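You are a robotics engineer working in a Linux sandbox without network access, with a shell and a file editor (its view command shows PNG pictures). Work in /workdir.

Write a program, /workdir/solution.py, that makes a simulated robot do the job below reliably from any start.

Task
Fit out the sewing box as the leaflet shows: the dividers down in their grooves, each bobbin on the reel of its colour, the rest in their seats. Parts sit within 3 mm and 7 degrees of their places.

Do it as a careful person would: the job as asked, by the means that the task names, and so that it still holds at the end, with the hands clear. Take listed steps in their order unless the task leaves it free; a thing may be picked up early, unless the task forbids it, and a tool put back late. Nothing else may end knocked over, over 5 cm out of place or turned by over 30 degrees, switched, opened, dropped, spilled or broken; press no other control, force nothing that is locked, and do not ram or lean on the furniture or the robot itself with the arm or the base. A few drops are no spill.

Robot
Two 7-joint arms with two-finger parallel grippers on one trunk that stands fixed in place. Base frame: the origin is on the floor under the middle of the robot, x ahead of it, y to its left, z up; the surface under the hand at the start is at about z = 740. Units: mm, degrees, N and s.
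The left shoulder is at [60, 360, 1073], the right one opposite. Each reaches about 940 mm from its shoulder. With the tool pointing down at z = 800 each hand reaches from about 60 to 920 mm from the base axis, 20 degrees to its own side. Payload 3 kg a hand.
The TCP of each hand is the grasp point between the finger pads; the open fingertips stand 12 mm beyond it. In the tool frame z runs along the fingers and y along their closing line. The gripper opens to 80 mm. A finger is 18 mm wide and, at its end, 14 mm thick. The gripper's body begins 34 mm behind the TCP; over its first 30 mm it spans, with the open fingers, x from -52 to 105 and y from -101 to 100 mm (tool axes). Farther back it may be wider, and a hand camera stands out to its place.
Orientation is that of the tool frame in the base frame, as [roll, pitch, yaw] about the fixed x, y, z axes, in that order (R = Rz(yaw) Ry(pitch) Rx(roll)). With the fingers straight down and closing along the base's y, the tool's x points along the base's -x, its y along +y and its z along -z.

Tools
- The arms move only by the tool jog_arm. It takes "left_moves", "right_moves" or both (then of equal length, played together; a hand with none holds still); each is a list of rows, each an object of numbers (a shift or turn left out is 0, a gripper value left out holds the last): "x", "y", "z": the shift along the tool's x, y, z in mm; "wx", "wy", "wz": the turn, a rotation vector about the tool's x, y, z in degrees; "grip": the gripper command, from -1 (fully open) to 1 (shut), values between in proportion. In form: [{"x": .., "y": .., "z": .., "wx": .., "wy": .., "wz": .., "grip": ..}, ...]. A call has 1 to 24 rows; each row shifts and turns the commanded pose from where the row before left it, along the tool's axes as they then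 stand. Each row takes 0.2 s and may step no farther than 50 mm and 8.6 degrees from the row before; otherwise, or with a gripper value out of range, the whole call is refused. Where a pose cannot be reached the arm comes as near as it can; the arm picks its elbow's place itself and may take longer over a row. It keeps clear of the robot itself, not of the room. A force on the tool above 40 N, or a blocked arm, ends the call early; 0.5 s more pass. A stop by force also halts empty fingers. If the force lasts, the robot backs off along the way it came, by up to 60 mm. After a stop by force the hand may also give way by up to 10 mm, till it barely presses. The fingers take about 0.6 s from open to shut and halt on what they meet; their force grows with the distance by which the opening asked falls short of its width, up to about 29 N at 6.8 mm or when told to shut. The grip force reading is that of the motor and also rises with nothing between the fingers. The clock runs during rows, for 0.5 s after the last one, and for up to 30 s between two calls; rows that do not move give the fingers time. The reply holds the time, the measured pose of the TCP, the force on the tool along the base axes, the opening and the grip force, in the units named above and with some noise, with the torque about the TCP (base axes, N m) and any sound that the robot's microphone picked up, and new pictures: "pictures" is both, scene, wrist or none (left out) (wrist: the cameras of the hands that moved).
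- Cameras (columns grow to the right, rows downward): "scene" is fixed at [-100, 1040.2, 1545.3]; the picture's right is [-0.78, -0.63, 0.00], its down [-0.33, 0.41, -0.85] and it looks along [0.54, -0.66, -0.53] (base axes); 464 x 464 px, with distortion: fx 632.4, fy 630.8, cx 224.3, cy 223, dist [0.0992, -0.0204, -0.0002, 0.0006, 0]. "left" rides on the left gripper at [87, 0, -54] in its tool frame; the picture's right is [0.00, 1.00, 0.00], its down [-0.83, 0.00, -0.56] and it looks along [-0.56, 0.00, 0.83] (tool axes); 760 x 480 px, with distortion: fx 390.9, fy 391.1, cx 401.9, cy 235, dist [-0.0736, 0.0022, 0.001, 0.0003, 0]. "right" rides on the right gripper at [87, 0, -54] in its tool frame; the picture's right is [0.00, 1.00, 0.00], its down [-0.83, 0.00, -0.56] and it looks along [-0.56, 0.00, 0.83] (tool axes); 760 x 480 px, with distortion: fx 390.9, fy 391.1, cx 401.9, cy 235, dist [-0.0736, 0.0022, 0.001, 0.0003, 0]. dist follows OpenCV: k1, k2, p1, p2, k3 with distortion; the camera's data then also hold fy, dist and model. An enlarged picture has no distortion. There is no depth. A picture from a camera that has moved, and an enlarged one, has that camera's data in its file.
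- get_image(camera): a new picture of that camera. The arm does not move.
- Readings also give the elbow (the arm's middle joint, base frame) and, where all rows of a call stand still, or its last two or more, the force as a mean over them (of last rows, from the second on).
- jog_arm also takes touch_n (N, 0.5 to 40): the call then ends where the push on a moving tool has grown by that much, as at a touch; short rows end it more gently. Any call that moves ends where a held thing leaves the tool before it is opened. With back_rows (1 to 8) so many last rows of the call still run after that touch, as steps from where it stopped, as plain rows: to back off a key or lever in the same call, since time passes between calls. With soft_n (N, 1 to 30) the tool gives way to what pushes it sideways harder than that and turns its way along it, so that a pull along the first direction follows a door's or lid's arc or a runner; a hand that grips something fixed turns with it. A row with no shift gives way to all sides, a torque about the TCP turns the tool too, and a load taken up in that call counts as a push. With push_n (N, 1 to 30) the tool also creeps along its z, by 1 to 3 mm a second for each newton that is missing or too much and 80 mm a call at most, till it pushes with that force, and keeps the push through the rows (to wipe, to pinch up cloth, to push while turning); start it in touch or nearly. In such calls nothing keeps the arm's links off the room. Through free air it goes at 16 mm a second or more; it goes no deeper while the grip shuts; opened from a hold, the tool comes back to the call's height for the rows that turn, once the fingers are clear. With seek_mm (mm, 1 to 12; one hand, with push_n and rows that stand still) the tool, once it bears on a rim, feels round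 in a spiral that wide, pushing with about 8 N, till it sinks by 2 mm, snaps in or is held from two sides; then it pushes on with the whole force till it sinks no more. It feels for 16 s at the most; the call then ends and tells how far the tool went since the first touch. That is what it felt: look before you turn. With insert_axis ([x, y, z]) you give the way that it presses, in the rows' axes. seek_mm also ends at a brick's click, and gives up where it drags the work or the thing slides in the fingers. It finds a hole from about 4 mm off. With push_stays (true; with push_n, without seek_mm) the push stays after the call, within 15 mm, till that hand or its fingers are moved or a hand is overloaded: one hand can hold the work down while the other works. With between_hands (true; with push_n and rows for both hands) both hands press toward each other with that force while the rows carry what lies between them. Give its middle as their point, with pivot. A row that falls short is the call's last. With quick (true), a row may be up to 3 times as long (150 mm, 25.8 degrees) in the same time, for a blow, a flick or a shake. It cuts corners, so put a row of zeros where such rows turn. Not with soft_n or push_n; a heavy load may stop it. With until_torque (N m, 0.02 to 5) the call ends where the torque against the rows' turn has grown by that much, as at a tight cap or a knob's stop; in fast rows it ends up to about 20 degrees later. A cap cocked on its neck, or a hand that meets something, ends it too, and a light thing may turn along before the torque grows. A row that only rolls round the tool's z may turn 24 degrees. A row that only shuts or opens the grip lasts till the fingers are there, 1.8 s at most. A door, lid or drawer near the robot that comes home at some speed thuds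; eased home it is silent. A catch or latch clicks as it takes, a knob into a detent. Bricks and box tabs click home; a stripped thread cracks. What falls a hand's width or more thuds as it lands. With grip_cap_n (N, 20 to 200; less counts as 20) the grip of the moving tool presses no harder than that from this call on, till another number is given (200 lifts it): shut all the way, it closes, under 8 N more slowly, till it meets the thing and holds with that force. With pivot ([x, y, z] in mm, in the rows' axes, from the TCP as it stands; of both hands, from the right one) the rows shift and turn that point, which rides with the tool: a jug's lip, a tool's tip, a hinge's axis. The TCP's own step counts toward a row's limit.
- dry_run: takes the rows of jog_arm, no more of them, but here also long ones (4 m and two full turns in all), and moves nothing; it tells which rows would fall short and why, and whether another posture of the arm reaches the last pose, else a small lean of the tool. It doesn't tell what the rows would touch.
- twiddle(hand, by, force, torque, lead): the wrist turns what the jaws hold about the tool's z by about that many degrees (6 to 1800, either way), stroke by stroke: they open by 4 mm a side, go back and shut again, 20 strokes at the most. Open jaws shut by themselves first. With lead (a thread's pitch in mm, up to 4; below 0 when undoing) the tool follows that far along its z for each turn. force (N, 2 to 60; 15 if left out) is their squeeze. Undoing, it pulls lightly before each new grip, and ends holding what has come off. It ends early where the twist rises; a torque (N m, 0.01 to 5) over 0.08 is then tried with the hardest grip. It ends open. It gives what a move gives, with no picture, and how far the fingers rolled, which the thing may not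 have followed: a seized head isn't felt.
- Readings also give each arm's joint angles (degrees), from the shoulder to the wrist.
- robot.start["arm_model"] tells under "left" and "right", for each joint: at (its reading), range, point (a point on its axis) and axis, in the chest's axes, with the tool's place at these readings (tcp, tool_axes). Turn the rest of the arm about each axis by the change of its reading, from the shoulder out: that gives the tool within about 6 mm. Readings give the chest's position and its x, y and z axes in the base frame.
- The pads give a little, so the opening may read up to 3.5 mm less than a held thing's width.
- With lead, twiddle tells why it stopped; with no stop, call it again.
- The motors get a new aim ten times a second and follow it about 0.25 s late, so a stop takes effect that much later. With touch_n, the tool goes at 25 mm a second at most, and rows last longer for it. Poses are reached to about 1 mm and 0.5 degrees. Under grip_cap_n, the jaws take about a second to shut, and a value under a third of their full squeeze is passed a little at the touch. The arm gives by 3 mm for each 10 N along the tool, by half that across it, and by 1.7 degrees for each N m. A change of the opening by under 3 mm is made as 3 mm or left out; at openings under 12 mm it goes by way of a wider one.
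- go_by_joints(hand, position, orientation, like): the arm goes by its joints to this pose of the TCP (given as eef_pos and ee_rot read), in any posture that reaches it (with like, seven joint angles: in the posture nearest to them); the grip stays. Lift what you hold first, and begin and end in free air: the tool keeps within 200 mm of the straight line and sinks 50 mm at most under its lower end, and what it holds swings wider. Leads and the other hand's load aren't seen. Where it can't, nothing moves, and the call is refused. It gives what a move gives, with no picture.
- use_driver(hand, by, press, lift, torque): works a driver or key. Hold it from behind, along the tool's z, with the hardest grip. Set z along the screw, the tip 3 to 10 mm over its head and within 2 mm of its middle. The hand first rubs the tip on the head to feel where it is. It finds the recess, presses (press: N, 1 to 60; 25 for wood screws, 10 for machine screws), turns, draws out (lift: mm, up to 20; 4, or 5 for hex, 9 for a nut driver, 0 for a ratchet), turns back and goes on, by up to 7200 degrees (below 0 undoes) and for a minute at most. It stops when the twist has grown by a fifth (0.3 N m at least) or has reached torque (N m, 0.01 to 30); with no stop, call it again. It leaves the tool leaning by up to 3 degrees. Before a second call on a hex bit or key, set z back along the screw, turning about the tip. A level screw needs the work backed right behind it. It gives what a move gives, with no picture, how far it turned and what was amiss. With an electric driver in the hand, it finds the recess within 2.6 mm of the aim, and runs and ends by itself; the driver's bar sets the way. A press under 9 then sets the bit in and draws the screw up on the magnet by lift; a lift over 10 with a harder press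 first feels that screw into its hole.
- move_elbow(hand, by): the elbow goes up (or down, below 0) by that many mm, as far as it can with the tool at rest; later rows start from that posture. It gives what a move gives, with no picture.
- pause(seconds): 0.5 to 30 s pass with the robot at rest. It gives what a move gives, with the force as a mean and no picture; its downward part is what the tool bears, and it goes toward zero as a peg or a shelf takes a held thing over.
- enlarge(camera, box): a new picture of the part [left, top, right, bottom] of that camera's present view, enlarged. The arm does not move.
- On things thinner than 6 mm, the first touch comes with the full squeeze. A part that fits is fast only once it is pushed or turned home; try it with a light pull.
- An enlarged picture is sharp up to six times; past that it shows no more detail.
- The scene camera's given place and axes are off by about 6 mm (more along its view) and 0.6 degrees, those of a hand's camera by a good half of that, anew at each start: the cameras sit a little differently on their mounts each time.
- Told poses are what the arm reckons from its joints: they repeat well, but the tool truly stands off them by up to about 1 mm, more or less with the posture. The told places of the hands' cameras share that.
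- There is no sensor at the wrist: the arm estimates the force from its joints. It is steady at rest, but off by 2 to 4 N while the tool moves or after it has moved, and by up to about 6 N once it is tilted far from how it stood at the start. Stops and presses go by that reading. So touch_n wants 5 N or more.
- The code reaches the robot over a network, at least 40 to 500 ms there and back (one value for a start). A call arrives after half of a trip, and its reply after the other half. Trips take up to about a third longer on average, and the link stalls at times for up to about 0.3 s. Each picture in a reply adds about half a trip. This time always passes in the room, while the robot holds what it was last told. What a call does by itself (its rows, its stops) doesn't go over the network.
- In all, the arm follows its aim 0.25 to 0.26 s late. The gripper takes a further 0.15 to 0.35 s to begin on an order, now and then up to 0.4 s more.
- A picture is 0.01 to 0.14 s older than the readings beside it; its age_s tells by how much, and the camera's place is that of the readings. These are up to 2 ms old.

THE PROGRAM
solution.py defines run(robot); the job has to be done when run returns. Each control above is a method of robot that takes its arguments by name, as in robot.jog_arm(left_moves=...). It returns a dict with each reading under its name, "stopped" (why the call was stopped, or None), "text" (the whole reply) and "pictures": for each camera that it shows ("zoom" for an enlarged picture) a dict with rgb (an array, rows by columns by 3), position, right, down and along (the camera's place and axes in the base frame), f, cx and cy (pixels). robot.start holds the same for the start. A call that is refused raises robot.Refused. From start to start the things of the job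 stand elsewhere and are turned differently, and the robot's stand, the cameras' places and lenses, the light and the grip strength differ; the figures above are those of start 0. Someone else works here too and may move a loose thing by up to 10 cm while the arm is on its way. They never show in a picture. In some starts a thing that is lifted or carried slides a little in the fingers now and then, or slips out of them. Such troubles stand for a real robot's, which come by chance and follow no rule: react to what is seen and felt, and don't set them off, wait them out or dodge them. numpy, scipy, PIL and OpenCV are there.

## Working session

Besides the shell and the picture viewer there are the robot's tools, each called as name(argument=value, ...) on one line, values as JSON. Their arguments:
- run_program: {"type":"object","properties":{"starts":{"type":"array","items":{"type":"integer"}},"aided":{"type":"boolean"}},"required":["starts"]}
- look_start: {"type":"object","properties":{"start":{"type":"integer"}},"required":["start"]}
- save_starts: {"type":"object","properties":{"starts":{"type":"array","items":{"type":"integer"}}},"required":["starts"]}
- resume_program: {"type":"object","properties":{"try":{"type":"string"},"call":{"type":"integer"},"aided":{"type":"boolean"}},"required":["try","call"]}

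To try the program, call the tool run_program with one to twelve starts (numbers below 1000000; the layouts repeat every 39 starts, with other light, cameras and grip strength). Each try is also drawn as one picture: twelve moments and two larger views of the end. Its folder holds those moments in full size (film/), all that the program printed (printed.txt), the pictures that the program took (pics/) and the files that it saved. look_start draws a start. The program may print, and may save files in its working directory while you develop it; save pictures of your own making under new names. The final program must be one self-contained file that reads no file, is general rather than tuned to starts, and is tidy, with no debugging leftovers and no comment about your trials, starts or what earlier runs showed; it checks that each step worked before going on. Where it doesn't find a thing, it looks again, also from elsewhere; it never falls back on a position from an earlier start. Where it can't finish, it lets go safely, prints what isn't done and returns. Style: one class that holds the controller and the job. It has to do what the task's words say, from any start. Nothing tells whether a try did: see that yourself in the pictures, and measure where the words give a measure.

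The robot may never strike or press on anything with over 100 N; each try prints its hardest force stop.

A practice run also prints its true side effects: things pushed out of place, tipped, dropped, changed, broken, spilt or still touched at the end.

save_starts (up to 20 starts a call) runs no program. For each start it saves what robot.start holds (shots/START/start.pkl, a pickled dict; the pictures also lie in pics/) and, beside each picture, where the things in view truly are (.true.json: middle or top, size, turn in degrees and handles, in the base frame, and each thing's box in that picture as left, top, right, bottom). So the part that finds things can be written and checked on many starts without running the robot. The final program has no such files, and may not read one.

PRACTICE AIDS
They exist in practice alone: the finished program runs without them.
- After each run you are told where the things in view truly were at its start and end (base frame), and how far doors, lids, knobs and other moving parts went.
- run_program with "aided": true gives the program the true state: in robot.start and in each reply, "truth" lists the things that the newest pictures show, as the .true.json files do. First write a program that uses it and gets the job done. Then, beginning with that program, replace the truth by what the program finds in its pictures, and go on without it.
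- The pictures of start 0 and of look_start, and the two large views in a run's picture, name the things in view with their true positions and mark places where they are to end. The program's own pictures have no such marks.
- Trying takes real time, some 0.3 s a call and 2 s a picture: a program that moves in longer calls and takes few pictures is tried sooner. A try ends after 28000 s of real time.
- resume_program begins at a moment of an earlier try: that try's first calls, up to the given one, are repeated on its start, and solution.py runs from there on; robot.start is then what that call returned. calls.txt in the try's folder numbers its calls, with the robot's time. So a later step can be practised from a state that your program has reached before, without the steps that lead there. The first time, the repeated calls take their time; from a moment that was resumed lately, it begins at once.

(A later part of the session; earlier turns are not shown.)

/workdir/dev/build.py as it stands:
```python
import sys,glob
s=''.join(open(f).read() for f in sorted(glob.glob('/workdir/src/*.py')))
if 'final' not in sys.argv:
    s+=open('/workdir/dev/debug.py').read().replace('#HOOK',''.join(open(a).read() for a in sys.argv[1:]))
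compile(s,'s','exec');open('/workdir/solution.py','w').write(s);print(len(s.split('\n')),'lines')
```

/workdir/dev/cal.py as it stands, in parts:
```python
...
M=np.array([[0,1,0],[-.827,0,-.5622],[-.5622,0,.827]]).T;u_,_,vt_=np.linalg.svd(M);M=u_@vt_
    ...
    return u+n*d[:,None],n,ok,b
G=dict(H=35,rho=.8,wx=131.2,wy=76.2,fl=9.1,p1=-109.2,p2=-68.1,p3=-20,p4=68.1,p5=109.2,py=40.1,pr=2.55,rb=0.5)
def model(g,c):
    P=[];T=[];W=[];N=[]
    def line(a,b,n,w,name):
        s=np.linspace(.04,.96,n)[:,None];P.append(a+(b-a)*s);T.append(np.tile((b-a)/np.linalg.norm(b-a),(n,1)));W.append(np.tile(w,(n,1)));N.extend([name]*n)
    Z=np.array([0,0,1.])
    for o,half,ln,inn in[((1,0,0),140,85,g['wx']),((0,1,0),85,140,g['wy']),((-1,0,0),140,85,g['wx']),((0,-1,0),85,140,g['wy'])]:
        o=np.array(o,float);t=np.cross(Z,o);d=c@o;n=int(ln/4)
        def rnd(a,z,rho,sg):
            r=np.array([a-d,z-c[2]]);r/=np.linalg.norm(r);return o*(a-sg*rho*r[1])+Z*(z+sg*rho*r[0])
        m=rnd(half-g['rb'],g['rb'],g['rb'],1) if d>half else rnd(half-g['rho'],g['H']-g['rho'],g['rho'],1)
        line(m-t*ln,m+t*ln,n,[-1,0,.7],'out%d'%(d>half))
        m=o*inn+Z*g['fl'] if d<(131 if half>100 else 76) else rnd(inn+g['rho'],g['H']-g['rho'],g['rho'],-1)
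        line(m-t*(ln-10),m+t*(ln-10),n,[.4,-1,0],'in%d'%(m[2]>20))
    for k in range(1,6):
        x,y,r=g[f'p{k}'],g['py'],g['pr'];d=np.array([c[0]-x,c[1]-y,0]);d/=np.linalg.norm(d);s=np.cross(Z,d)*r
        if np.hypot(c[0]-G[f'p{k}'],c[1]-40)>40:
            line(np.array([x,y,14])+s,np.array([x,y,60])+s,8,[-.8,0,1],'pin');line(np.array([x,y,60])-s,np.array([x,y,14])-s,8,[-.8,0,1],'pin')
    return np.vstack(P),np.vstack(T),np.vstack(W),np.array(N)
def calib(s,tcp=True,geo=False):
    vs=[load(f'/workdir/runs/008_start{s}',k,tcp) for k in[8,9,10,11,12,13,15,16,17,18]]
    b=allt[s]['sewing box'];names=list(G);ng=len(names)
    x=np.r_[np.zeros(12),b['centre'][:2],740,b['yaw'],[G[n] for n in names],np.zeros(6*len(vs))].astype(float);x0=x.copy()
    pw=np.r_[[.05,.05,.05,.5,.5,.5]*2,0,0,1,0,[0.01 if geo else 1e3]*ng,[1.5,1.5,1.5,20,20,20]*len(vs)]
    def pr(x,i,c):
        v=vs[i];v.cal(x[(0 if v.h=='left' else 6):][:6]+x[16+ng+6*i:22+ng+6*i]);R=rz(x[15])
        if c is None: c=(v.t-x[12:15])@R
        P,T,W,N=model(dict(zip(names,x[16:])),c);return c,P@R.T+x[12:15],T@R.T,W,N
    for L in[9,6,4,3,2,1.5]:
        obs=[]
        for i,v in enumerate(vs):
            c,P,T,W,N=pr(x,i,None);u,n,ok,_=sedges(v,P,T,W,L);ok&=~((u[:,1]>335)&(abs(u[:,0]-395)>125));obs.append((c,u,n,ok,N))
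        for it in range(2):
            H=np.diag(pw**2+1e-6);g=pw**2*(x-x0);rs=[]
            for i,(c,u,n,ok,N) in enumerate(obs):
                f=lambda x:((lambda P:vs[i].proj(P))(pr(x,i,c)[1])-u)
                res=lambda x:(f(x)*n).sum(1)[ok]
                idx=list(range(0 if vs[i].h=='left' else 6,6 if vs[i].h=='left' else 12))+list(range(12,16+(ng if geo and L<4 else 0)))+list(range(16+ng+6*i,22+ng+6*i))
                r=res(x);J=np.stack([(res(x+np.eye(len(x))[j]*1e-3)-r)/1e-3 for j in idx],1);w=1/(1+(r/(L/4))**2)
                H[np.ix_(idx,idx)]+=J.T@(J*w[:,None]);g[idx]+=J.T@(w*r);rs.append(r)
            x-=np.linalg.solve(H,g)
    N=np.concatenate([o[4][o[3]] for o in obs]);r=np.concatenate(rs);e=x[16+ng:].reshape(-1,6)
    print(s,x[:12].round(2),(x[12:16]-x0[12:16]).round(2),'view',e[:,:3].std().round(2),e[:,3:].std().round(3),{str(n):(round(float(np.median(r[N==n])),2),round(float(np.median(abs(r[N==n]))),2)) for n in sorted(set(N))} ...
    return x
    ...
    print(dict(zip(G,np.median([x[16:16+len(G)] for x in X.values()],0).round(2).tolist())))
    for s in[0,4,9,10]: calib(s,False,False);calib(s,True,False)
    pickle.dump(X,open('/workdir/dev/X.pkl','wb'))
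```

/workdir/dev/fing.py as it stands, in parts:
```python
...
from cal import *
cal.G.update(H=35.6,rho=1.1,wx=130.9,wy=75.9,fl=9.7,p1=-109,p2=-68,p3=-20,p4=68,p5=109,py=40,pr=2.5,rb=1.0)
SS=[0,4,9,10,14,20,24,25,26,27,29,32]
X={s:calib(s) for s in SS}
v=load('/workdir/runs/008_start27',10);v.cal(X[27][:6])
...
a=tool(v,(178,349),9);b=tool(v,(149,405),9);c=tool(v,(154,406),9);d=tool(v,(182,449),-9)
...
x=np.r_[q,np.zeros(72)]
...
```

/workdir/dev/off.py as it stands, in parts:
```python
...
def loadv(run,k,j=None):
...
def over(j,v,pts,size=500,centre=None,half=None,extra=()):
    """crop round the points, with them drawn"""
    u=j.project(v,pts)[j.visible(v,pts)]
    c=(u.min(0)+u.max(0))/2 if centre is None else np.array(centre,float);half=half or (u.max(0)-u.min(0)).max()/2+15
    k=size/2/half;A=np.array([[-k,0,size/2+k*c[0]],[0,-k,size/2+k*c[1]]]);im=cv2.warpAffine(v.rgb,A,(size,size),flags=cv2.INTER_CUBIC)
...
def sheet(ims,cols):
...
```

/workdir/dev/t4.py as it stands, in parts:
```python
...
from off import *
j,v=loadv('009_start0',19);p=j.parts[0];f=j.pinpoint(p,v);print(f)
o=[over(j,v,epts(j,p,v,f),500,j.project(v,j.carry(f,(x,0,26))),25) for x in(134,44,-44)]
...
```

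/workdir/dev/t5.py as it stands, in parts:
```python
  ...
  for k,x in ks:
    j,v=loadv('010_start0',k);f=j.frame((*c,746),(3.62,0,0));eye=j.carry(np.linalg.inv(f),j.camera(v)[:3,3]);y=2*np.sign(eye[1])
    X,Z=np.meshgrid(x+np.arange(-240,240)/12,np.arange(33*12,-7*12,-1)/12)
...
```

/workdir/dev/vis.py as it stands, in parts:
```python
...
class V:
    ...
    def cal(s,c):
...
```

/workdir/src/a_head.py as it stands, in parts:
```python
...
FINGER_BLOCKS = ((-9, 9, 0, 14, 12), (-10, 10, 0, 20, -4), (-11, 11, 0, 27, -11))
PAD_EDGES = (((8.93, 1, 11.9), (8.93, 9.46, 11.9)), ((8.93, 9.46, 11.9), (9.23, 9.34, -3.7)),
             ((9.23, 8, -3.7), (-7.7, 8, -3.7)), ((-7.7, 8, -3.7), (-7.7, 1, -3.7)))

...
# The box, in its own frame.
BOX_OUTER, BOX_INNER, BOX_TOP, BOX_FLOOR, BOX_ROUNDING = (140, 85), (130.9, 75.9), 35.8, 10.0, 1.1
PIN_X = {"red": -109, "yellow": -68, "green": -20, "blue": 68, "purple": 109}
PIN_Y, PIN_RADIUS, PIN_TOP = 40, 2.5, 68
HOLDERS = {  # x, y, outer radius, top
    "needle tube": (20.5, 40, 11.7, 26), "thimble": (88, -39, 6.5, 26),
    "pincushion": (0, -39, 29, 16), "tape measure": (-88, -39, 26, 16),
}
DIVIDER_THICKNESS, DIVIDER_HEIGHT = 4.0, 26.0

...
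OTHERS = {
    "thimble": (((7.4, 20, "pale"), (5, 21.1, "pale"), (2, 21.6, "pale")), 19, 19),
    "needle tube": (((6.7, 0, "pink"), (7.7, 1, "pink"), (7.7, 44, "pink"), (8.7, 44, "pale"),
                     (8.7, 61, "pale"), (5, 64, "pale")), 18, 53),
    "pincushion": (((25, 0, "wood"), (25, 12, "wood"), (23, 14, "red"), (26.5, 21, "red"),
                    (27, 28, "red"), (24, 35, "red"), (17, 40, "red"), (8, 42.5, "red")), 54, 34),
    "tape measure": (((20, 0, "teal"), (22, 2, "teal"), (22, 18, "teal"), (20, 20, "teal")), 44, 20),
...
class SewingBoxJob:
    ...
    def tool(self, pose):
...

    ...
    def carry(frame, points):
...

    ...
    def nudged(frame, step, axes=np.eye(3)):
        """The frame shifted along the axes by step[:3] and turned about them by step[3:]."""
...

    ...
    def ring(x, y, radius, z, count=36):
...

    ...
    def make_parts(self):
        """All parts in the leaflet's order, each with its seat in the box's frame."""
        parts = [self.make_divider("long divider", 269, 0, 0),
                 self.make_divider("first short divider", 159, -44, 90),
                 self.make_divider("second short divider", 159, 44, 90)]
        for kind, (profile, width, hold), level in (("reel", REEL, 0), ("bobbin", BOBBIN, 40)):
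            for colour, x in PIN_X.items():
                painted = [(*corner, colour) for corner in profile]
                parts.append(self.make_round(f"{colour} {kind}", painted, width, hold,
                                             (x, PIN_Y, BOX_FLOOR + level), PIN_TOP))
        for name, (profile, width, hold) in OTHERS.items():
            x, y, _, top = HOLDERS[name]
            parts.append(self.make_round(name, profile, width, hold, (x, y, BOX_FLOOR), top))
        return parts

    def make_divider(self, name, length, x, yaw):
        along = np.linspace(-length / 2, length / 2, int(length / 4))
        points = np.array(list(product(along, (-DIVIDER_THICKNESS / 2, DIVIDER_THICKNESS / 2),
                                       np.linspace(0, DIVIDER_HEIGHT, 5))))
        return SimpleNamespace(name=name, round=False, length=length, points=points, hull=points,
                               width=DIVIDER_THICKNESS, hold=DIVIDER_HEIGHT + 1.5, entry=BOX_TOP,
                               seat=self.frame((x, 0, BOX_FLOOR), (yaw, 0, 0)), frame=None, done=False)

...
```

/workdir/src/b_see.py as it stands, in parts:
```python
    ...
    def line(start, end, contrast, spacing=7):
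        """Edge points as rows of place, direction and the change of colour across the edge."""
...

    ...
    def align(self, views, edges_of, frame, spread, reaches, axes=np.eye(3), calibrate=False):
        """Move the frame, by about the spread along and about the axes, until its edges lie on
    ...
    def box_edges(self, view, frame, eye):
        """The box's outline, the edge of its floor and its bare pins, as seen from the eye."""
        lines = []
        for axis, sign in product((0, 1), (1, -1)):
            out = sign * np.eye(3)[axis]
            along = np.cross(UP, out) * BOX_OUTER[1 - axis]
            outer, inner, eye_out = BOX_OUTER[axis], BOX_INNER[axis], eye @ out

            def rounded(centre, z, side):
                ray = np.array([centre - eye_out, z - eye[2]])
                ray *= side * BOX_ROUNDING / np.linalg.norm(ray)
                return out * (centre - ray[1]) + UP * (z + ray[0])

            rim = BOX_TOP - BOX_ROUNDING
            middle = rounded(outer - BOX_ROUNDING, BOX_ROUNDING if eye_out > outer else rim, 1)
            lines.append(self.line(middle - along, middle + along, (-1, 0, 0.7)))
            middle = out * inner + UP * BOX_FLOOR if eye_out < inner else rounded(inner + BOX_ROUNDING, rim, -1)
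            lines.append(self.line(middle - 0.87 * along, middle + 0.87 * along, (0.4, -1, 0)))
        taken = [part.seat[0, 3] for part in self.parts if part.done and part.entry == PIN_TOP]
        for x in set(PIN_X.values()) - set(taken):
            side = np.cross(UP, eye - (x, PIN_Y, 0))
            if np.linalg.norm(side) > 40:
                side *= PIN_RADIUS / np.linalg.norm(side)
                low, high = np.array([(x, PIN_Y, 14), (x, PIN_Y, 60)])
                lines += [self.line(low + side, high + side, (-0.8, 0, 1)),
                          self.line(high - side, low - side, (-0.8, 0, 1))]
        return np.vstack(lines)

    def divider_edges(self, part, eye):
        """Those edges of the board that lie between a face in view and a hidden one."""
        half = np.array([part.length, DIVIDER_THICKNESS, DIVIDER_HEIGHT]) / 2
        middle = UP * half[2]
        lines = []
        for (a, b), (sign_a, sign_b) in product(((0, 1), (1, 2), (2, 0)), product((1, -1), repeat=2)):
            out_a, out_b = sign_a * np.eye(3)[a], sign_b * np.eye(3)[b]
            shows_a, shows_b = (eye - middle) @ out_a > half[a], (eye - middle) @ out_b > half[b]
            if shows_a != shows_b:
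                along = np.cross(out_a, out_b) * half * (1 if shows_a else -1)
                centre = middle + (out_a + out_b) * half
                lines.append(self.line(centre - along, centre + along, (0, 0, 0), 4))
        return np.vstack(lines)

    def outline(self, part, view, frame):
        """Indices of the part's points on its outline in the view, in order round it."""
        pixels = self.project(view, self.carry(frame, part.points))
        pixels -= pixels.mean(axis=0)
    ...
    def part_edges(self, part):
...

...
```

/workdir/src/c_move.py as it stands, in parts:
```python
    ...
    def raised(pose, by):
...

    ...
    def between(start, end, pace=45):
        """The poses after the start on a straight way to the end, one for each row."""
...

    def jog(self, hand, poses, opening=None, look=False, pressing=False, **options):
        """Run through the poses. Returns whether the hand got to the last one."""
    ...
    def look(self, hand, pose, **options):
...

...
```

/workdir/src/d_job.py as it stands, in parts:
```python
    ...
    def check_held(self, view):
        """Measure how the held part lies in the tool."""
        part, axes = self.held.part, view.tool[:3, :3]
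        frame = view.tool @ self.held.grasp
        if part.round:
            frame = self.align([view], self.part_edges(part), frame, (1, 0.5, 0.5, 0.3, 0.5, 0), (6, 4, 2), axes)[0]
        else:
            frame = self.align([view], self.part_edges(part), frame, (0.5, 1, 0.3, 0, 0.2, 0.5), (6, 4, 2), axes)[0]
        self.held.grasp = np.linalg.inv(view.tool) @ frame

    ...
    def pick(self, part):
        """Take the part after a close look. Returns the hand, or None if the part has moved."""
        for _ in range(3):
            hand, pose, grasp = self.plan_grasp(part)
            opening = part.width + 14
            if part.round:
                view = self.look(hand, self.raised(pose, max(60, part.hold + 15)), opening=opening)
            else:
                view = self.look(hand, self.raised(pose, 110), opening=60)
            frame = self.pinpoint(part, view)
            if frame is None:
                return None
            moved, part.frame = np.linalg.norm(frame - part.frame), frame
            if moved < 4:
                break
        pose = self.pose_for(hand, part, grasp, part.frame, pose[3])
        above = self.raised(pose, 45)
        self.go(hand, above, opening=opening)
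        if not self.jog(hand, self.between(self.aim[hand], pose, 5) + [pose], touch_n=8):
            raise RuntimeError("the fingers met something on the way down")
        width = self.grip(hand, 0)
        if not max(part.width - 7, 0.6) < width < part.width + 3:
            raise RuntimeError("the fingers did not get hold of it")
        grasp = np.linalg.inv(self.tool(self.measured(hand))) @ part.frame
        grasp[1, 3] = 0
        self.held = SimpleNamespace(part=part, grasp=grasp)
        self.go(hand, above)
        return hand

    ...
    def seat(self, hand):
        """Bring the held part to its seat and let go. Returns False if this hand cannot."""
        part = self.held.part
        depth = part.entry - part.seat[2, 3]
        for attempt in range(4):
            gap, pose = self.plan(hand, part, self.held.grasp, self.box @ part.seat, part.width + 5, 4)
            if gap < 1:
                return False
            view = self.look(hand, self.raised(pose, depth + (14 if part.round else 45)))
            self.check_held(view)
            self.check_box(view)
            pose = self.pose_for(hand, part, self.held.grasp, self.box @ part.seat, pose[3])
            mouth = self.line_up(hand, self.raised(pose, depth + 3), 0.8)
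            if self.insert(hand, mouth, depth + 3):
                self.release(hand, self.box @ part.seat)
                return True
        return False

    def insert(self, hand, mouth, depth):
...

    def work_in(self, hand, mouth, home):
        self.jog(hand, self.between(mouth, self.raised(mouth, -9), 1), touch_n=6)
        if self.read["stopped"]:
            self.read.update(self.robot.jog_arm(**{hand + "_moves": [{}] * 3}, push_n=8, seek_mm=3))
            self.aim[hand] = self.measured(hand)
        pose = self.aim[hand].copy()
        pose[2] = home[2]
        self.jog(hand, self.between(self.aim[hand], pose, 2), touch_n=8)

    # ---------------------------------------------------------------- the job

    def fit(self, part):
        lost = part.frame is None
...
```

```bash
cd /workdir && python3 - <<'E'
s=open('dev/cal.py').read()
s=s.replace("G=dict(H=35,rho=.8,wx=131.2,wy=76.2,fl=9.1,p1=-109.2,p2=-68.1,p3=-20,p4=68.1,p5=109.2,py=40.1,pr=2.55,rb=0.5)","G=dict(H=37.6,rho=1.,wx=131.,wy=76.,fl=12,p1=-109.,p2=-68.,p3=-20,p4=68.,p5=109.,py=40.,pr=2.5,zb=2.,ox=140,oy=85)")
s=s.replace("[((1,0,0),140,85,g['wx']),((0,1,0),85,140,g['wy']),((-1,0,0),140,85,g['wx']),((0,-1,0),85,140,g['wy'])]","[((1,0,0),g['ox'],85,g['wx']),((0,1,0),g['oy'],140,g['wy']),((-1,0,0),g['ox'],85,g['wx']),((0,-1,0),g['oy'],140,g['wy'])]")
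s=s.replace("m=rnd(half-g['rb'],g['rb'],g['rb'],1) if d>half else","m=rnd(half-g['rho'],g['zb']+g['rho'],g['rho'],1) if d>(140 if half>100 else 85) else")
s=s.replace("0,0,1,0,[0.01 if geo else 1e3]*ng","0,0,100,0,[0.01 if geo and n!='fl' else 1e3 for n in names]").replace("[x,y,14]","[x,y,16]")
s=s.replace("    for s in[0,4,9,10]: calib(s,False,False);calib(s,True,False)\n","")
open('dev/cal.py','w').write(s)
E
python3 dev/cal.py
```

```text
0 [ 2.18 -1.17  1.45 -0.5   0.27 -0.11 -1.51 -1.6  -0.85 -0.38 -0.15  0.17] [-0.24  0.24 -0.   -0.17] view 0.1 0.007 [  37.66    1.27  130.37   75.51   12.   -108.64  -67.78  -19.89   67.81  108.62   39.92    2.49    1.59  139.46   84.66]
4 [-1.6   3.94  2.32 -0.01  0.02  0.17  1.58  1.98 -4.45 -0.28  0.58 -0.01] [-0.78  0.31 -0.    0.72] view 0.29 0.015 [  37.73    1.05  131.27   76.06   12.   -109.28  -68.2   -19.99   68.33  109.41   40.22    2.5     1.78  140.39   85.14]
9 [-0.78 -1.73 -7.69  0.12  0.66 -0.04 -2.15 -0.1   0.   -0.23 -0.02  0.18] [ 0.32  0.05  0.   -0.36] view 0.13 0.008 [  37.86    1.54  131.1    76.04   12.   -109.16  -68.1   -20.01   68.19  109.29   40.02    2.45    1.05  140.32   85.14]
10 [ 0.22 -2.35  0.09 -0.26 -0.17 -0.15 -3.83  1.27  5.62 -0.54 -0.22 -0.37] [-0.49  0.49 -0.    0.01] view 0.2 0.008 [  37.39    0.36  130.11   75.53   12.   -108.12  -67.39  -19.59   67.98  108.6    39.73    2.58    2.01  139.16   84.4 ]
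14 [-1.74 -1.65 -0.47 -0.19 -0.28 -0.12 -2.45  0.21 -0.22 -0.26  0.24 -0.01] [ 0.07  0.08  0.   -0.08] view 0.29 0.016 [  37.81    0.79  131.45   76.23   12.   -109.53  -68.35  -20.     68.6   109.73   40.12    2.55    1.79  140.72   85.35]
20 [ 1.74  2.    4.14  0.15 -0.16 -0.11 -0.25 -4.08  4.52 -0.74 -0.2   0.03] [ 0.07  0.17 -0.   -0.08] view 0.17 0.01 [  36.73   -1.06  130.74   75.78   12.   -108.8   -67.88  -20.     67.87  108.72   40.02    2.56    3.14  139.52   84.67]
24 [-2.39  0.31 -0.69 -0.11 -0.18  0.04 -5.1   0.25  2.82 -0.02  0.37 -0.26] [ 0.24 -0.28  0.   -0.25] view 0.17 0.01 [  37.93    1.05  131.41   76.25   12.   -109.44  -68.26  -20.02   68.42  109.61   40.1     2.52    1.44  140.68   85.28]
25 [-0.12 -1.68  4.26 -0.04  0.14 -0.09 -4.25  2.78 -0.51 -0.12  0.08 -0.19] [ 0.24 -0.17  0.    0.06] view 0.22 0.012 [  37.63    1.18  130.23   75.57   12.   -108.57  -67.74  -19.9    67.93  108.72   39.77    2.49    1.46  139.45   84.6 ]
26 [ 0.26  0.6   2.16 -0.21 -0.22  0.05  4.33  0.48  4.99 -0.11  0.05 -0.28] [-0.   -0.37  0.   -0.39] view 0.17 0.011 [  37.65    0.75  130.6    75.84   12.   -108.8   -67.95  -20.08   67.74  108.54   40.      2.46    1.89  139.54   84.62]
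27 [ 2.79  1.58  0.94 -0.08  0.68  0.27 -0.27 -1.66 -3.22 -0.07 -0.44 -0.26] [-0.88  0.38 -0.    0.33] view 0.18 0.009 [  38.09    1.06  132.86   77.08   12.   -110.75  -69.15  -20.41   68.97  110.64   40.59    2.51    1.65  142.17   86.3 ]
29 [ 0.78  1.44  0.94  0.01 -0.03  0.02  3.19  2.94  7.05 -0.05 -0.17 -0.14] [-0.45 -0.74  0.    0.14] view 0.15 0.013 [  37.2     0.19  129.76   75.32   12.   -108.05  -67.53  -19.87   67.4   108.02   39.66    2.53    2.65  138.85   84.23]
32 [ 2.42 -2.78  3.8  -0.28  0.34 -0.17  0.99  1.73 -0.12  0.25 -0.08  0.09] [ 0.42 -0.73 -0.    0.21] view 0.16 0.014 [  37.56    0.86  130.92   75.91   12.   -109.07  -68.09  -20.03   68.1   109.12   39.99    2.48    1.73  139.95   84.89]
{'H': 37.65, 'rho': 0.95, 'wx': 130.83, 'wy': 75.87, 'fl': 12.0, 'p1': -108.94, 'p2': -68.02, 'p3': -20.0, 'p4': 68.04, 'p5': 108.92, 'py': 40.01, 'pr': 2.51, 'zb': 1.76, 'ox': 139.74, 'oy': 84.78}
```

```bash
cd /workdir && python3 - <<'E'
s=open('dev/fing.py').read()
s=s.replace("cal.G.update(H=35.6,rho=1.1,wx=130.9,wy=75.9,fl=9.7,p1=-109,p2=-68,p3=-20,p4=68,p5=109,py=40,pr=2.5,rb=1.0)","cal.G.update(H=37.7,rho=1.,wx=130.95,wy=75.95,zb=1.8)")
s=s.replace("X={s:calib(s) for s in SS}","X={s:calib(s) for s in SS};pickle.dump(X,open('/workdir/dev/X.pkl','wb'));a=np.array([M@x[k:k+3] for x in X.values() for k in(0,6)]);print(a.mean(0),a.std(0))")
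open('dev/fing.py','w').write(s)
E
python3 dev/fing.py | tail -28 | cut -c1-200
```

```text
27 [ 2.57  1.53  5.27 -0.09  0.71  0.22 -0.52 -1.73  1.87 -0.08 -0.4  -0.31] [-0.84  0.34  0.    0.4 ] view 0.19 0.01 {'in0': (0.01, 0.1), 'in1': (0.06, 0.26), 'out0': (-0.03, 0.16), 'out1': (-0.02, 0
29 [ 0.68  1.16 -1.43 -0.04 -0.    0.    3.19  2.5   4.39 -0.12 -0.17 -0.14] [-0.45 -0.69  0.    0.16] view 0.17 0.014 {'in0': (0.04, 0.11), 'in1': (0.14, 0.32), 'out0': (-0.07, 0.22), 'out1': (-0.05,
32 [ 2.41 -2.58  3.63 -0.25  0.34 -0.16  0.83  1.8  -0.24  0.25 -0.06  0.09] [ 0.43 -0.75 -0.    0.21] view 0.16 0.015 {'in0': (-0.03, 0.12), 'in1': (0.03, 0.22), 'out0': (0.06, 0.23), 'out1': (0.01, 
[-0.673 -0.259  0.933] [2.435 2.299 2.651]
a [  9.    -50.019   9.664]
a [ 9.    49.13   9.775]
b [  9.    -49.776  -5.3  ]
b [ 9.    49.415 -5.444]
c [  9.    -48.566  -5.488]
d [ -9.    -48.687  -5.522]
d [-9.    48.082 -5.4  ]
7 3478 0.17760534823816684 [ 8.969  9.475 10.094  9.291  9.335 -5.48   8.02  -7.637  7.984 -5.543]
4 3476 0.17001609588716105 [ 8.944  9.475 10.13   9.305  9.328 -5.49   8.008 -7.627  7.997 -5.537]
2 3438 0.16021114152407218 [ 8.964  9.466 10.113  9.287  9.34  -5.505  7.996 -7.653  8.01  -5.521]
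[[-0.16  0.04 -0.22  0.35 -0.21  0.06]
 [-0.17 -0.38 -0.82  0.81  0.28  0.21]
 [-0.4   0.24  0.13 -0.   -0.13 -0.08]
 [-0.2   0.1  -0.32  0.23  0.3   0.27]
 [-0.13  0.25  0.46 -0.25  0.27 -0.09]
 [-0.19 -0.11 -0.06  0.19  0.14  0.25]
 [-0.12  0.04  0.12  0.32 -0.02 -0.09]
 [-0.    0.04  0.54 -0.09 -0.6   0.13]
 [-0.39 -0.2   0.14  0.05  0.05  0.18]
 [ 0.06 -0.12 -0.44 -0.11  0.37 -0.52]
 [-0.15  0.09 -0.08  0.42 -0.04  0.  ]
 [-0.2   0.01  0.13  0.14 -0.43  0.1 ]]
[0.272 0.237 0.298]
740.0000078195625
```

```bash
cd /workdir && python3 - <<'E'
p='src/a_head.py';s=open(p).read()
s=s.replace('''PAD_EDGES = (((8.93, 1, 11.9), (8.93, 9.46, 11.9)), ((8.93, 9.46, 11.9), (9.23, 9.34, -3.7)),
             ((9.23, 8, -3.7), (-7.7, 8, -3.7)), ((-7.7, 8, -3.7), (-7.7, 1, -3.7)))''','''PAD_EDGES = (((8.96, 1, 10.1), (8.96, 9.47, 10.1)), ((8.96, 9.47, 10.1), (9.29, 9.34, -5.5)),
             ((9.29, 8, -5.5), (-7.65, 8, -5.5)), ((-7.65, 8, -5.5), (-7.65, 1, -5.5)))''')
s=s.replace("BOX_OUTER, BOX_INNER, BOX_TOP, BOX_FLOOR, BOX_ROUNDING = (140, 85), (130.9, 75.9), 35.8, 10.0, 1.1","BOX_OUTER, BOX_INNER, BOX_ROUNDING = (140, 85), (131, 76), 1.0\nBOX_UNDERSIDE, BOX_FLOOR, BOX_TOP = 1.8, 12.0, 37.8")
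s=s.replace('''"needle tube": (20.5, 40, 11.7, 26), "thimble": (88, -39, 6.5, 26),
    "pincushion": (0, -39, 29, 16), "tape measure": (-88, -39, 26, 16),''','''"needle tube": (20.3, 40, 11.7, 28), "thimble": (88.3, -39, 6.5, 28),
    "pincushion": (0, -39, 29, 18), "tape measure": (-88.3, -39, 26, 18),''')
s=s.replace("DIVIDER_THICKNESS, DIVIDER_HEIGHT = 4.0, 26.0","DIVIDER_THICKNESS, DIVIDER_HEIGHT, GROOVE_X, NOTCH_WIDTH = 4.0, 26.0, 45.0, 4.6")
s=s.replace('159, -44, 90','158.6, -GROOVE_X, 90').replace('159, 44, 90','158.6, GROOVE_X, 90').replace('"long divider", 269','"long divider", 268.6').replace("hold=DIVIDER_HEIGHT + 1.5","hold=DIVIDER_HEIGHT")
open(p,'w').write(s)
p='src/b_see.py';s=open(p).read()
s=s.replace("BOX_ROUNDING if eye_out > outer else rim, 1)","BOX_UNDERSIDE + BOX_ROUNDING if eye_out > outer else rim, 1)").replace("(x, PIN_Y, 14)","(x, PIN_Y, 16)")
open(p,'w').write(s)
E
cat > dev/t6.py <<'E'
import sys;sys.path.insert(0,'/workdir/dev')
from off import *
j,v=loadv('010_start0',19)
ks=[int(f[-7:-4]) for f in sorted(glob.glob('/workdir/runs/010_start0/v*.pkl'))]
V=[loadv('010_start0',k,j)[1] for k in ks];L=[v for v in V if v.hand=='left']
j.mount['left']=j.told_mount['left']
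j.box,m=j.align([V[ks.index(k)] for k in(15,16,18)],j.box_edges,j.box,(10,10,.3,0,0,3),(12,8,5,3,2),calibrate=True);print(j.box[:3,3],m)
for p in j.parts:
    f,m=j.align(L,j.part_edges(p),p.frame,(3,3,3,0,0,0 if p.round else 2),(6,4,2,2));print(p.name,f[:3,3],round(m,2));p.frame=f
o=[]
for k in (15,16,18):
  v=V[ks.index(k)]
  for n,(x,y,r,z) in HOLDERS.items():
    o.append(over(j,v,j.carry(j.box,j.ring(x,y,r if n!='thimble' else 4,z)),400,extra=[(j.carry(j.box,j.ring(x,y,r,12)),(255,0,0))]))
j2,v=loadv('009_start0',24);j2.mount=j.mount;g=v.tool@j.nudged(j2.held.grasp,np.array([-3,0,0,0,0,0.]));p=j.parts[0]
for k in(26,28):
  v=V[ks.index(k)];f=p.frame;o.append(over(j,v,j.carry(f,[(x,y,z) for x in(42.7,47.3) for y in(-2,2) for z in(13,24.8)]+[(x,y,26) for x in(41.5,48.5) for y in(-2,2)]),400))
sheet(o,5)
E
python3 dev/t6.py
```

```text
[470.62 194.24 739.8 ] 0.9361914257228315
long divider [693.01 483.24 745.38] 0.82
first short divider [695.28 447.2  745.39] 0.82
second short divider [697.74 412.37 743.58] 0.61
red reel [693.31 174.38 739.75] 1.0
yellow reel [363.68 -42.44 739.98] 0.97
green reel [516.31 -66.37 739.56] 0.7
blue reel [776.89 214.35 739.7 ] 0.94
purple reel [ 678.17 -245.19  739.7 ] 1.0
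red bobbin [ 832.85 -180.97  738.6 ] 1.0
yellow bobbin [ 503.33 -214.54  741.4 ] 0.94
green bobbin [787.99 156.75 739.72] 0.66
blue bobbin [ 559.63 -137.82  740.25] 0.8
purple bobbin [672.58 271.67 739.33] 0.99
thimble [702.32 -88.62 741.63] 0.96
needle tube [742.28  37.84 739.88] 0.97
pincushion [587.32 -12.34 740.67] 0.82
tape measure [ 640.11 -154.43  740.13] 0.88
```

View /workdir/pics/a.png

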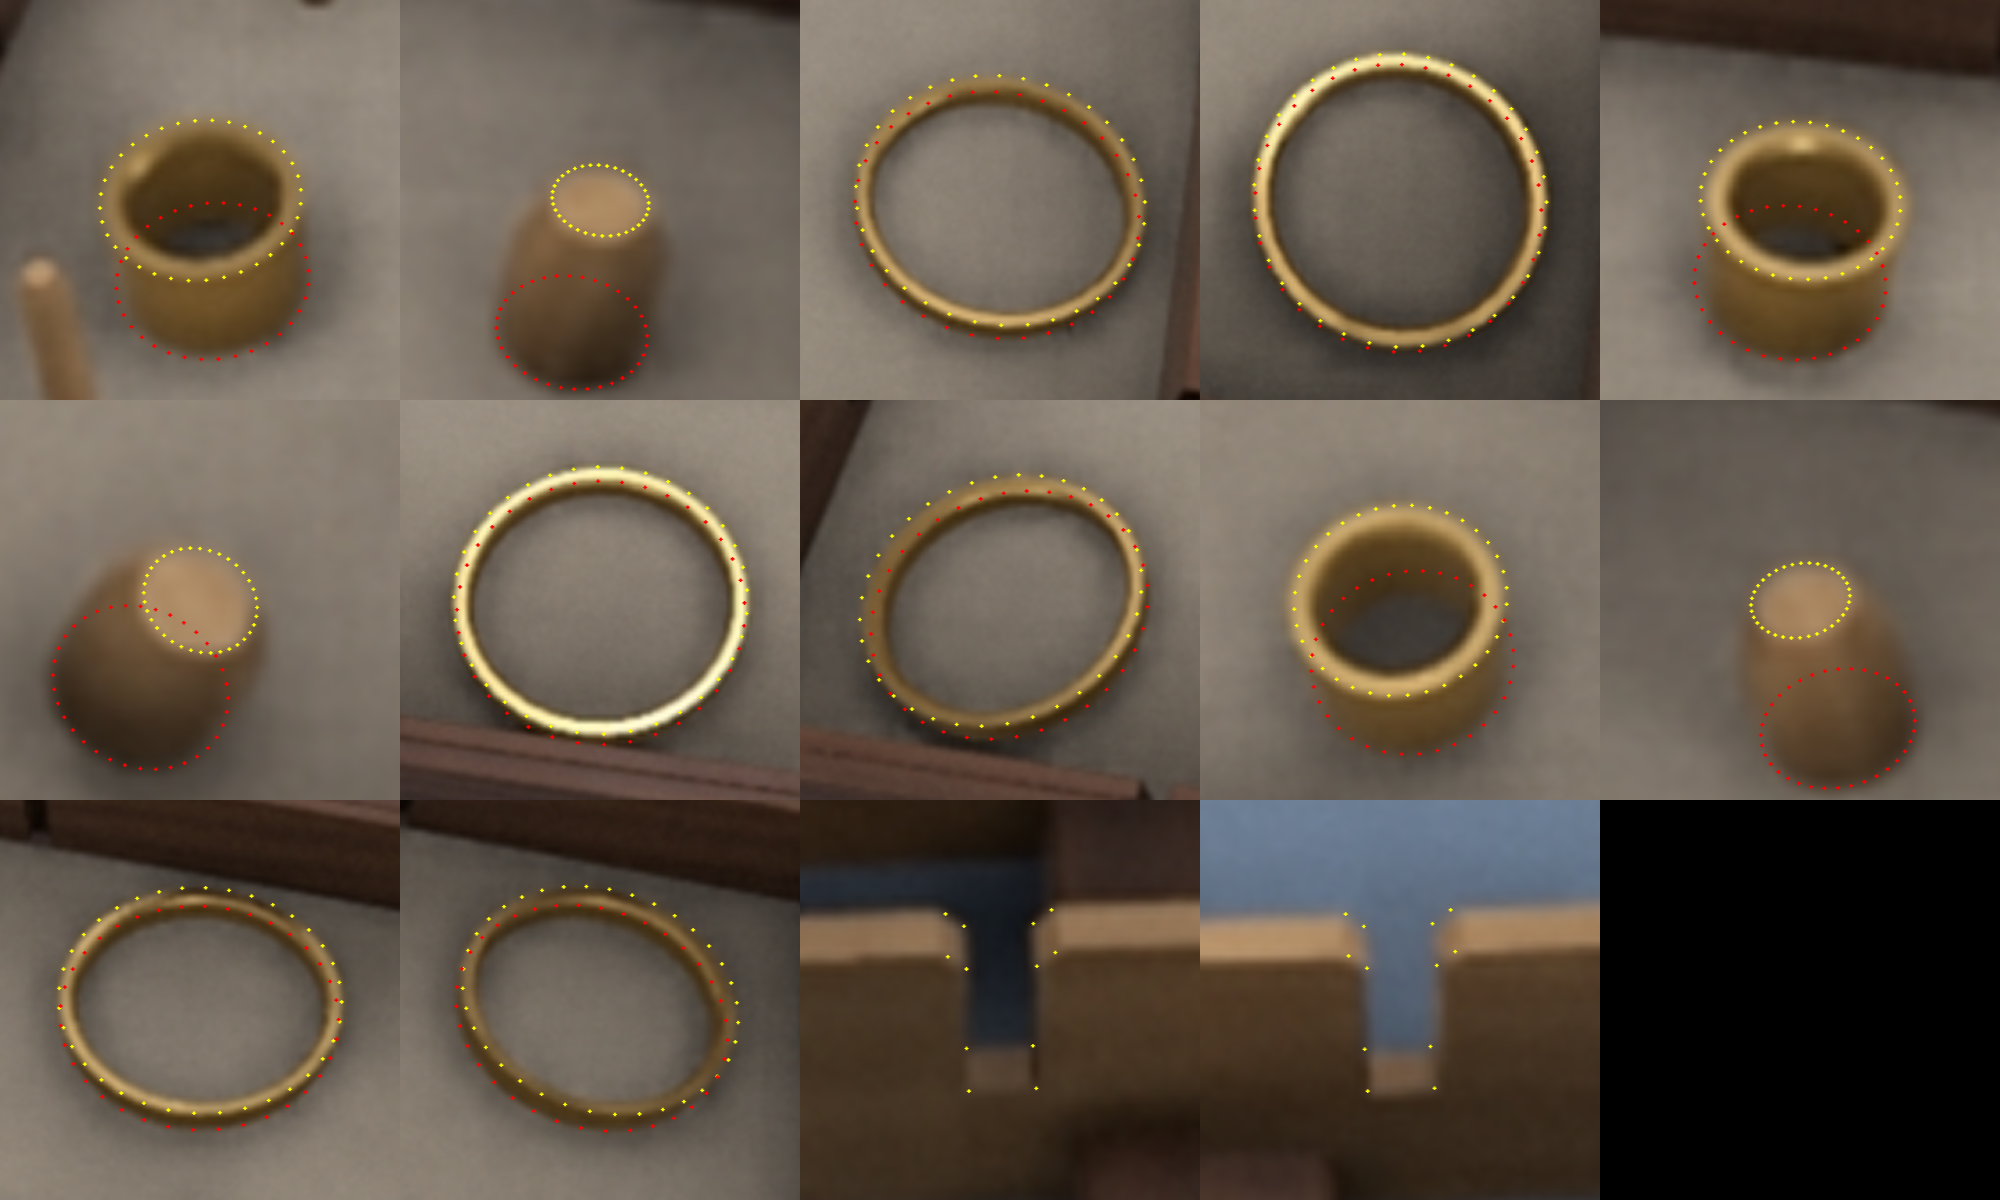

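```bash
cd /workdir && python3 - <<'E'
p='src/a_head.py';s=open(p).read()
s=s.replace("(20.3, 40,","(20, 40,").replace("(88.3,","(88,").replace("(-88.3,","(-88,")
s=s.replace('((7.4, 20, "pale"), (5, 21.1, "pale"), (2, 21.6, "pale"))','((7.4, 21.6, "pale"), (5, 22.7, "pale"), (2, 23.2, "pale"))')
s=s.replace('''(((25, 0, "wood"), (25, 12, "wood"), (23, 14, "red"), (26.5, 21, "red"),
                    (27, 28, "red"), (24, 35, "red"), (17, 40, "red"), (8, 42.5, "red")), 54, 34)''','''(((25, 0, "wood"), (25, 13, "wood"), (23, 15, "red"), (26.5, 22, "red"),
                    (27, 29, "red"), (24, 36, "red"), (17, 41, "red"), (8, 43.5, "red")), 54, 34)''')
s=s.replace("width=DIVIDER_THICKNESS, hold","notches=(GROOVE_X, -GROOVE_X) if x == 0 else (),\n                               width=DIVIDER_THICKNESS, hold")
open(p,'w').write(s)
p='src/b_see.py';s=open(p).read()
s=s.replace('''                lines.append(self.line(centre - along, centre + along, (0, 0, 0), 4))
''','''                lines.append(self.line(centre - along, centre + along, (0, 0, 0), 4))
        for x, side in product(part.notches, (1, -1)):
            if abs(eye[0] - x) > 0.3 * eye[2] > 2 * abs(eye[1]):
                lip = np.array([x + side * NOTCH_WIDTH / 2, 0, DIVIDER_HEIGHT - 1.2])
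                lines.append(self.line(lip - (0, 1.5 * side, 0), lip + (0, 1.5 * side, 0), (0.6, 0.6, 0.5)))
''')
open(p,'w').write(s)
p='src/d_job.py';s=open(p).read()
s=s.replace("view = self.look(hand, self.raised(pose, 110), opening=60)","view = self.look(hand, np.r_[self.carry(self.tool(pose), (part.length / 2 - 60, 0, -120)), pose[3:]], opening=60)")
s=s.replace("(0.5, 1, 0.3, 0, 0.2, 0.5), (6, 4, 2)","(2, 1, 0.05, 0, 0.02, 0.5), (9, 6, 4, 2)")
i=s.index("    def work_in");k=s.index("    # ---------------------------------------------------------------- the job")
s=s[:i]+'''    def work_in(self, hand, mouth, home):
        """Lower a divider with a small circling motion, so that each end finds its groove."""
        along, across = self.tool(mouth)[:3, :2].T
        poses = [self.raised(mouth, -2)]
        for row, size in enumerate([0.6] * 4 + [1] * 12 + [0.5] * 3):
            angle = np.radians(60 * row)
            shift = size * (1.2 * np.sin(angle) * across + 0.6 * np.cos(angle) * along)
            poses.append(self.raised(mouth, -3 - 0.25 * row) + np.r_[shift, 0, 0, 0])
        self.jog(hand, poses + [self.raised(mouth, -8)], pressing=True)
        self.jog(hand, self.between(self.aim[hand], home, 2), touch_n=8)

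'''+s[k:]
s=s.replace("            if gap < 1:\n                return False","            if gap < 1:\n                return False")
open(p,'w').write(s)
E
python3 dev/build.py
```

```text
1028 lines
```

run_program(starts=[0,1], aided=true)

```text
start 0: the program ran to its end; ended at 503 s after 216 calls; force stops 0; side effects: none; picture: runs/012_start0/film.png
truly, at the start (base frame, mm): sewing box middle [471.0, 194.0, 774.0], turned -35.0 degrees; long divider middle [693.0, 483.0, 759.0], turned 4.0 degrees; short divider middle [695.0, 447.0, 759.0], turned 4.0 degrees; short divider middle [698.0, 411.0, 759.0], turned 4.0 degrees; red cotton reel middle [693.0, 174.0, 760.0], turned -11.0 degrees; red bobbin middle [832.0, -180.0, 746.0], turned 47.0 degrees; yellow cotton reel middle [364.0, -42.0, 760.0], turned 55.0 degrees; yellow bobbin middle [504.0, -216.0, 746.0], turned -144.0 degrees; green cotton reel middle [516.0, -66.0, 760.0], turned -149.0 degrees; green bobbin middle [788.0, 157.0, 746.0], turned -129.0 degrees; blue cotton reel middle [777.0, 215.0, 760.0], turned -106.0 degrees; blue bobbin middle [560.0, -138.0, 746.0], turned -90.0 degrees; purple cotton reel middle [678.0, -245.0, 760.0], turned -7.0 degrees; purple bobbin middle [673.0, 272.0, 746.0], turned 84.0 degrees; needle tube middle [742.0, 38.0, 772.0], turned 68.0 degrees; round tape measure middle [640.0, -155.0, 750.0], turned -127.0 degrees
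truly, at the end (base frame, mm): sewing box middle [471.0, 194.0, 774.0], turned -35.0 degrees; long divider middle [471.0, 194.0, 765.0], turned -35.0 degrees; short divider middle [508.0, 169.0, 765.0], turned -125.0 degrees; short divider middle [434.0, 220.0, 765.0], turned 55.0 degrees; red cotton reel middle [405.0, 290.0, 772.0], turned -11.0 degrees; red bobbin middle [405.0, 289.0, 798.0], turned -9.0 degrees; yellow cotton reel middle [438.0, 266.0, 772.0], turned 84.0 degrees; yellow bobbin middle [439.0, 266.0, 798.0], turned -109.0 degrees; green cotton reel middle [478.0, 238.0, 772.0], turned -124.0 degrees; green bobbin middle [478.0, 238.0, 798.0], turned -123.0 degrees; blue cotton reel middle [550.0, 188.0, 772.0], turned -117.0 degrees; blue bobbin middle [550.0, 188.0, 798.0], turned -70.0 degrees; purple cotton reel middle [583.0, 164.0, 772.0], turned -32.0 degrees; purple bobbin middle [582.0, 164.0, 798.0], turned 74.0 degrees; needle tube middle [511.0, 215.0, 784.0], turned 78.0 degrees; round tape measure middle [377.0, 214.0, 762.0], turned -72.0 degrees
#18 survey [470.77 194.34 739.82   0.     0.   -35.14] []
#200 set_aside
#216 end 503.1 cpu 22

start 1: the program ran to its end; ended at 685 s after 351 calls; force stops 0; side effects: none; picture: runs/012_start1/film.png
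truly, at the start (base frame, mm): sewing box middle [481.0, 147.0, 774.0], turned 135.0 degrees; long divider middle [642.0, 419.0, 759.0], turned 17.0 degrees; short divider middle [653.0, 385.0, 759.0], turned 17.0 degrees; short divider middle [663.0, 350.0, 759.0], turned 17.0 degrees; red cotton reel middle [779.0, -217.0, 760.0], turned 47.0 degrees; red bobbin middle [732.0, 7.0, 746.0], turned 70.0 degrees; yellow cotton reel middle [591.0, -44.0, 760.0], turned 90.0 degrees; yellow bobbin middle [567.0, -100.0, 746.0], turned -61.0 degrees; green cotton reel middle [563.0, -277.0, 760.0], turned 117.0 degrees; green bobbin middle [347.0, -47.0, 746.0], turned 34.0 degrees; blue cotton reel middle [714.0, 205.0, 760.0], turned -114.0 degrees; blue bobbin middle [691.0, -4.0, 746.0], turned 17.0 degrees; purple cotton reel middle [625.0, -184.0, 760.0], turned -22.0 degrees; purple bobbin middle [710.0, 79.0, 746.0], turned 58.0 degrees; needle tube middle [545.0, -53.0, 772.0], turned 46.0 degrees; round tape measure middle [485.0, -226.0, 750.0], turned -85.0 degrees
truly, at the end (base frame, mm): sewing box middle [481.0, 147.0, 774.0], turned 135.0 degrees; long divider middle [481.0, 147.0, 765.0], turned -45.0 degrees; short divider middle [450.0, 179.0, 765.0], turned 45.0 degrees; short divider middle [513.0, 115.0, 765.0], turned 45.0 degrees; red cotton reel middle [531.0, 42.0, 772.0], turned 6.0 degrees; red bobbin middle [530.0, 41.0, 798.0], turned 65.0 degrees; yellow cotton reel middle [502.0, 70.0, 772.0], turned 95.0 degrees; yellow bobbin middle [501.0, 71.0, 798.0], turned -66.0 degrees; green cotton reel middle [467.0, 104.0, 772.0], turned 85.0 degrees; green bobbin middle [467.0, 104.0, 798.0], turned 154.0 degrees; blue cotton reel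 middle [405.0, 166.0, 772.0], turned -133.0 degrees; blue bobbin middle [405.0, 166.0, 798.0], turned 18.0 degrees; purple cotton reel middle [376.0, 195.0, 772.0], turned -13.0 degrees; purple bobbin middle [376.0, 195.0, 798.0], turned 49.0 degrees; needle tube middle [361.0, 59.0, 772.0], turned 33.0 degrees; round tape measure middle [485.0, -226.0, 750.0], turned -85.0 degrees
#18 survey [481.38 146.51 739.96   0.     0.   135.14] []
#78 find_again
#181 insert failed
#184 insert failed
#187 insert failed
#191 insert failed
#191 set_aside
#204 insert failed
#207 insert failed
#210 insert failed
#213 insert failed
#213 set_aside
#225 insert failed
#228 insert failed
#231 insert failed
#234 insert failed
#234 set_aside
#246 insert failed
#249 insert failed
#252 insert failed
#255 insert failed
#255 set_aside
#267 insert failed
#271 insert failed
#274 insert failed
#277 insert failed
#277 set_aside
#289 insert failed
#293 insert failed
#298 insert failed
#301 insert failed
#301 set_aside
#313 insert failed
#317 insert failed
#321 insert failed
#324 insert failed
#324 set_aside
#336 insert failed
#339 insert failed
#342 insert failed
#345 insert failed
#345 set_aside
#349 needle tube False 267 s
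not done: needle tube
#351 end 684.6 cpu 29
```

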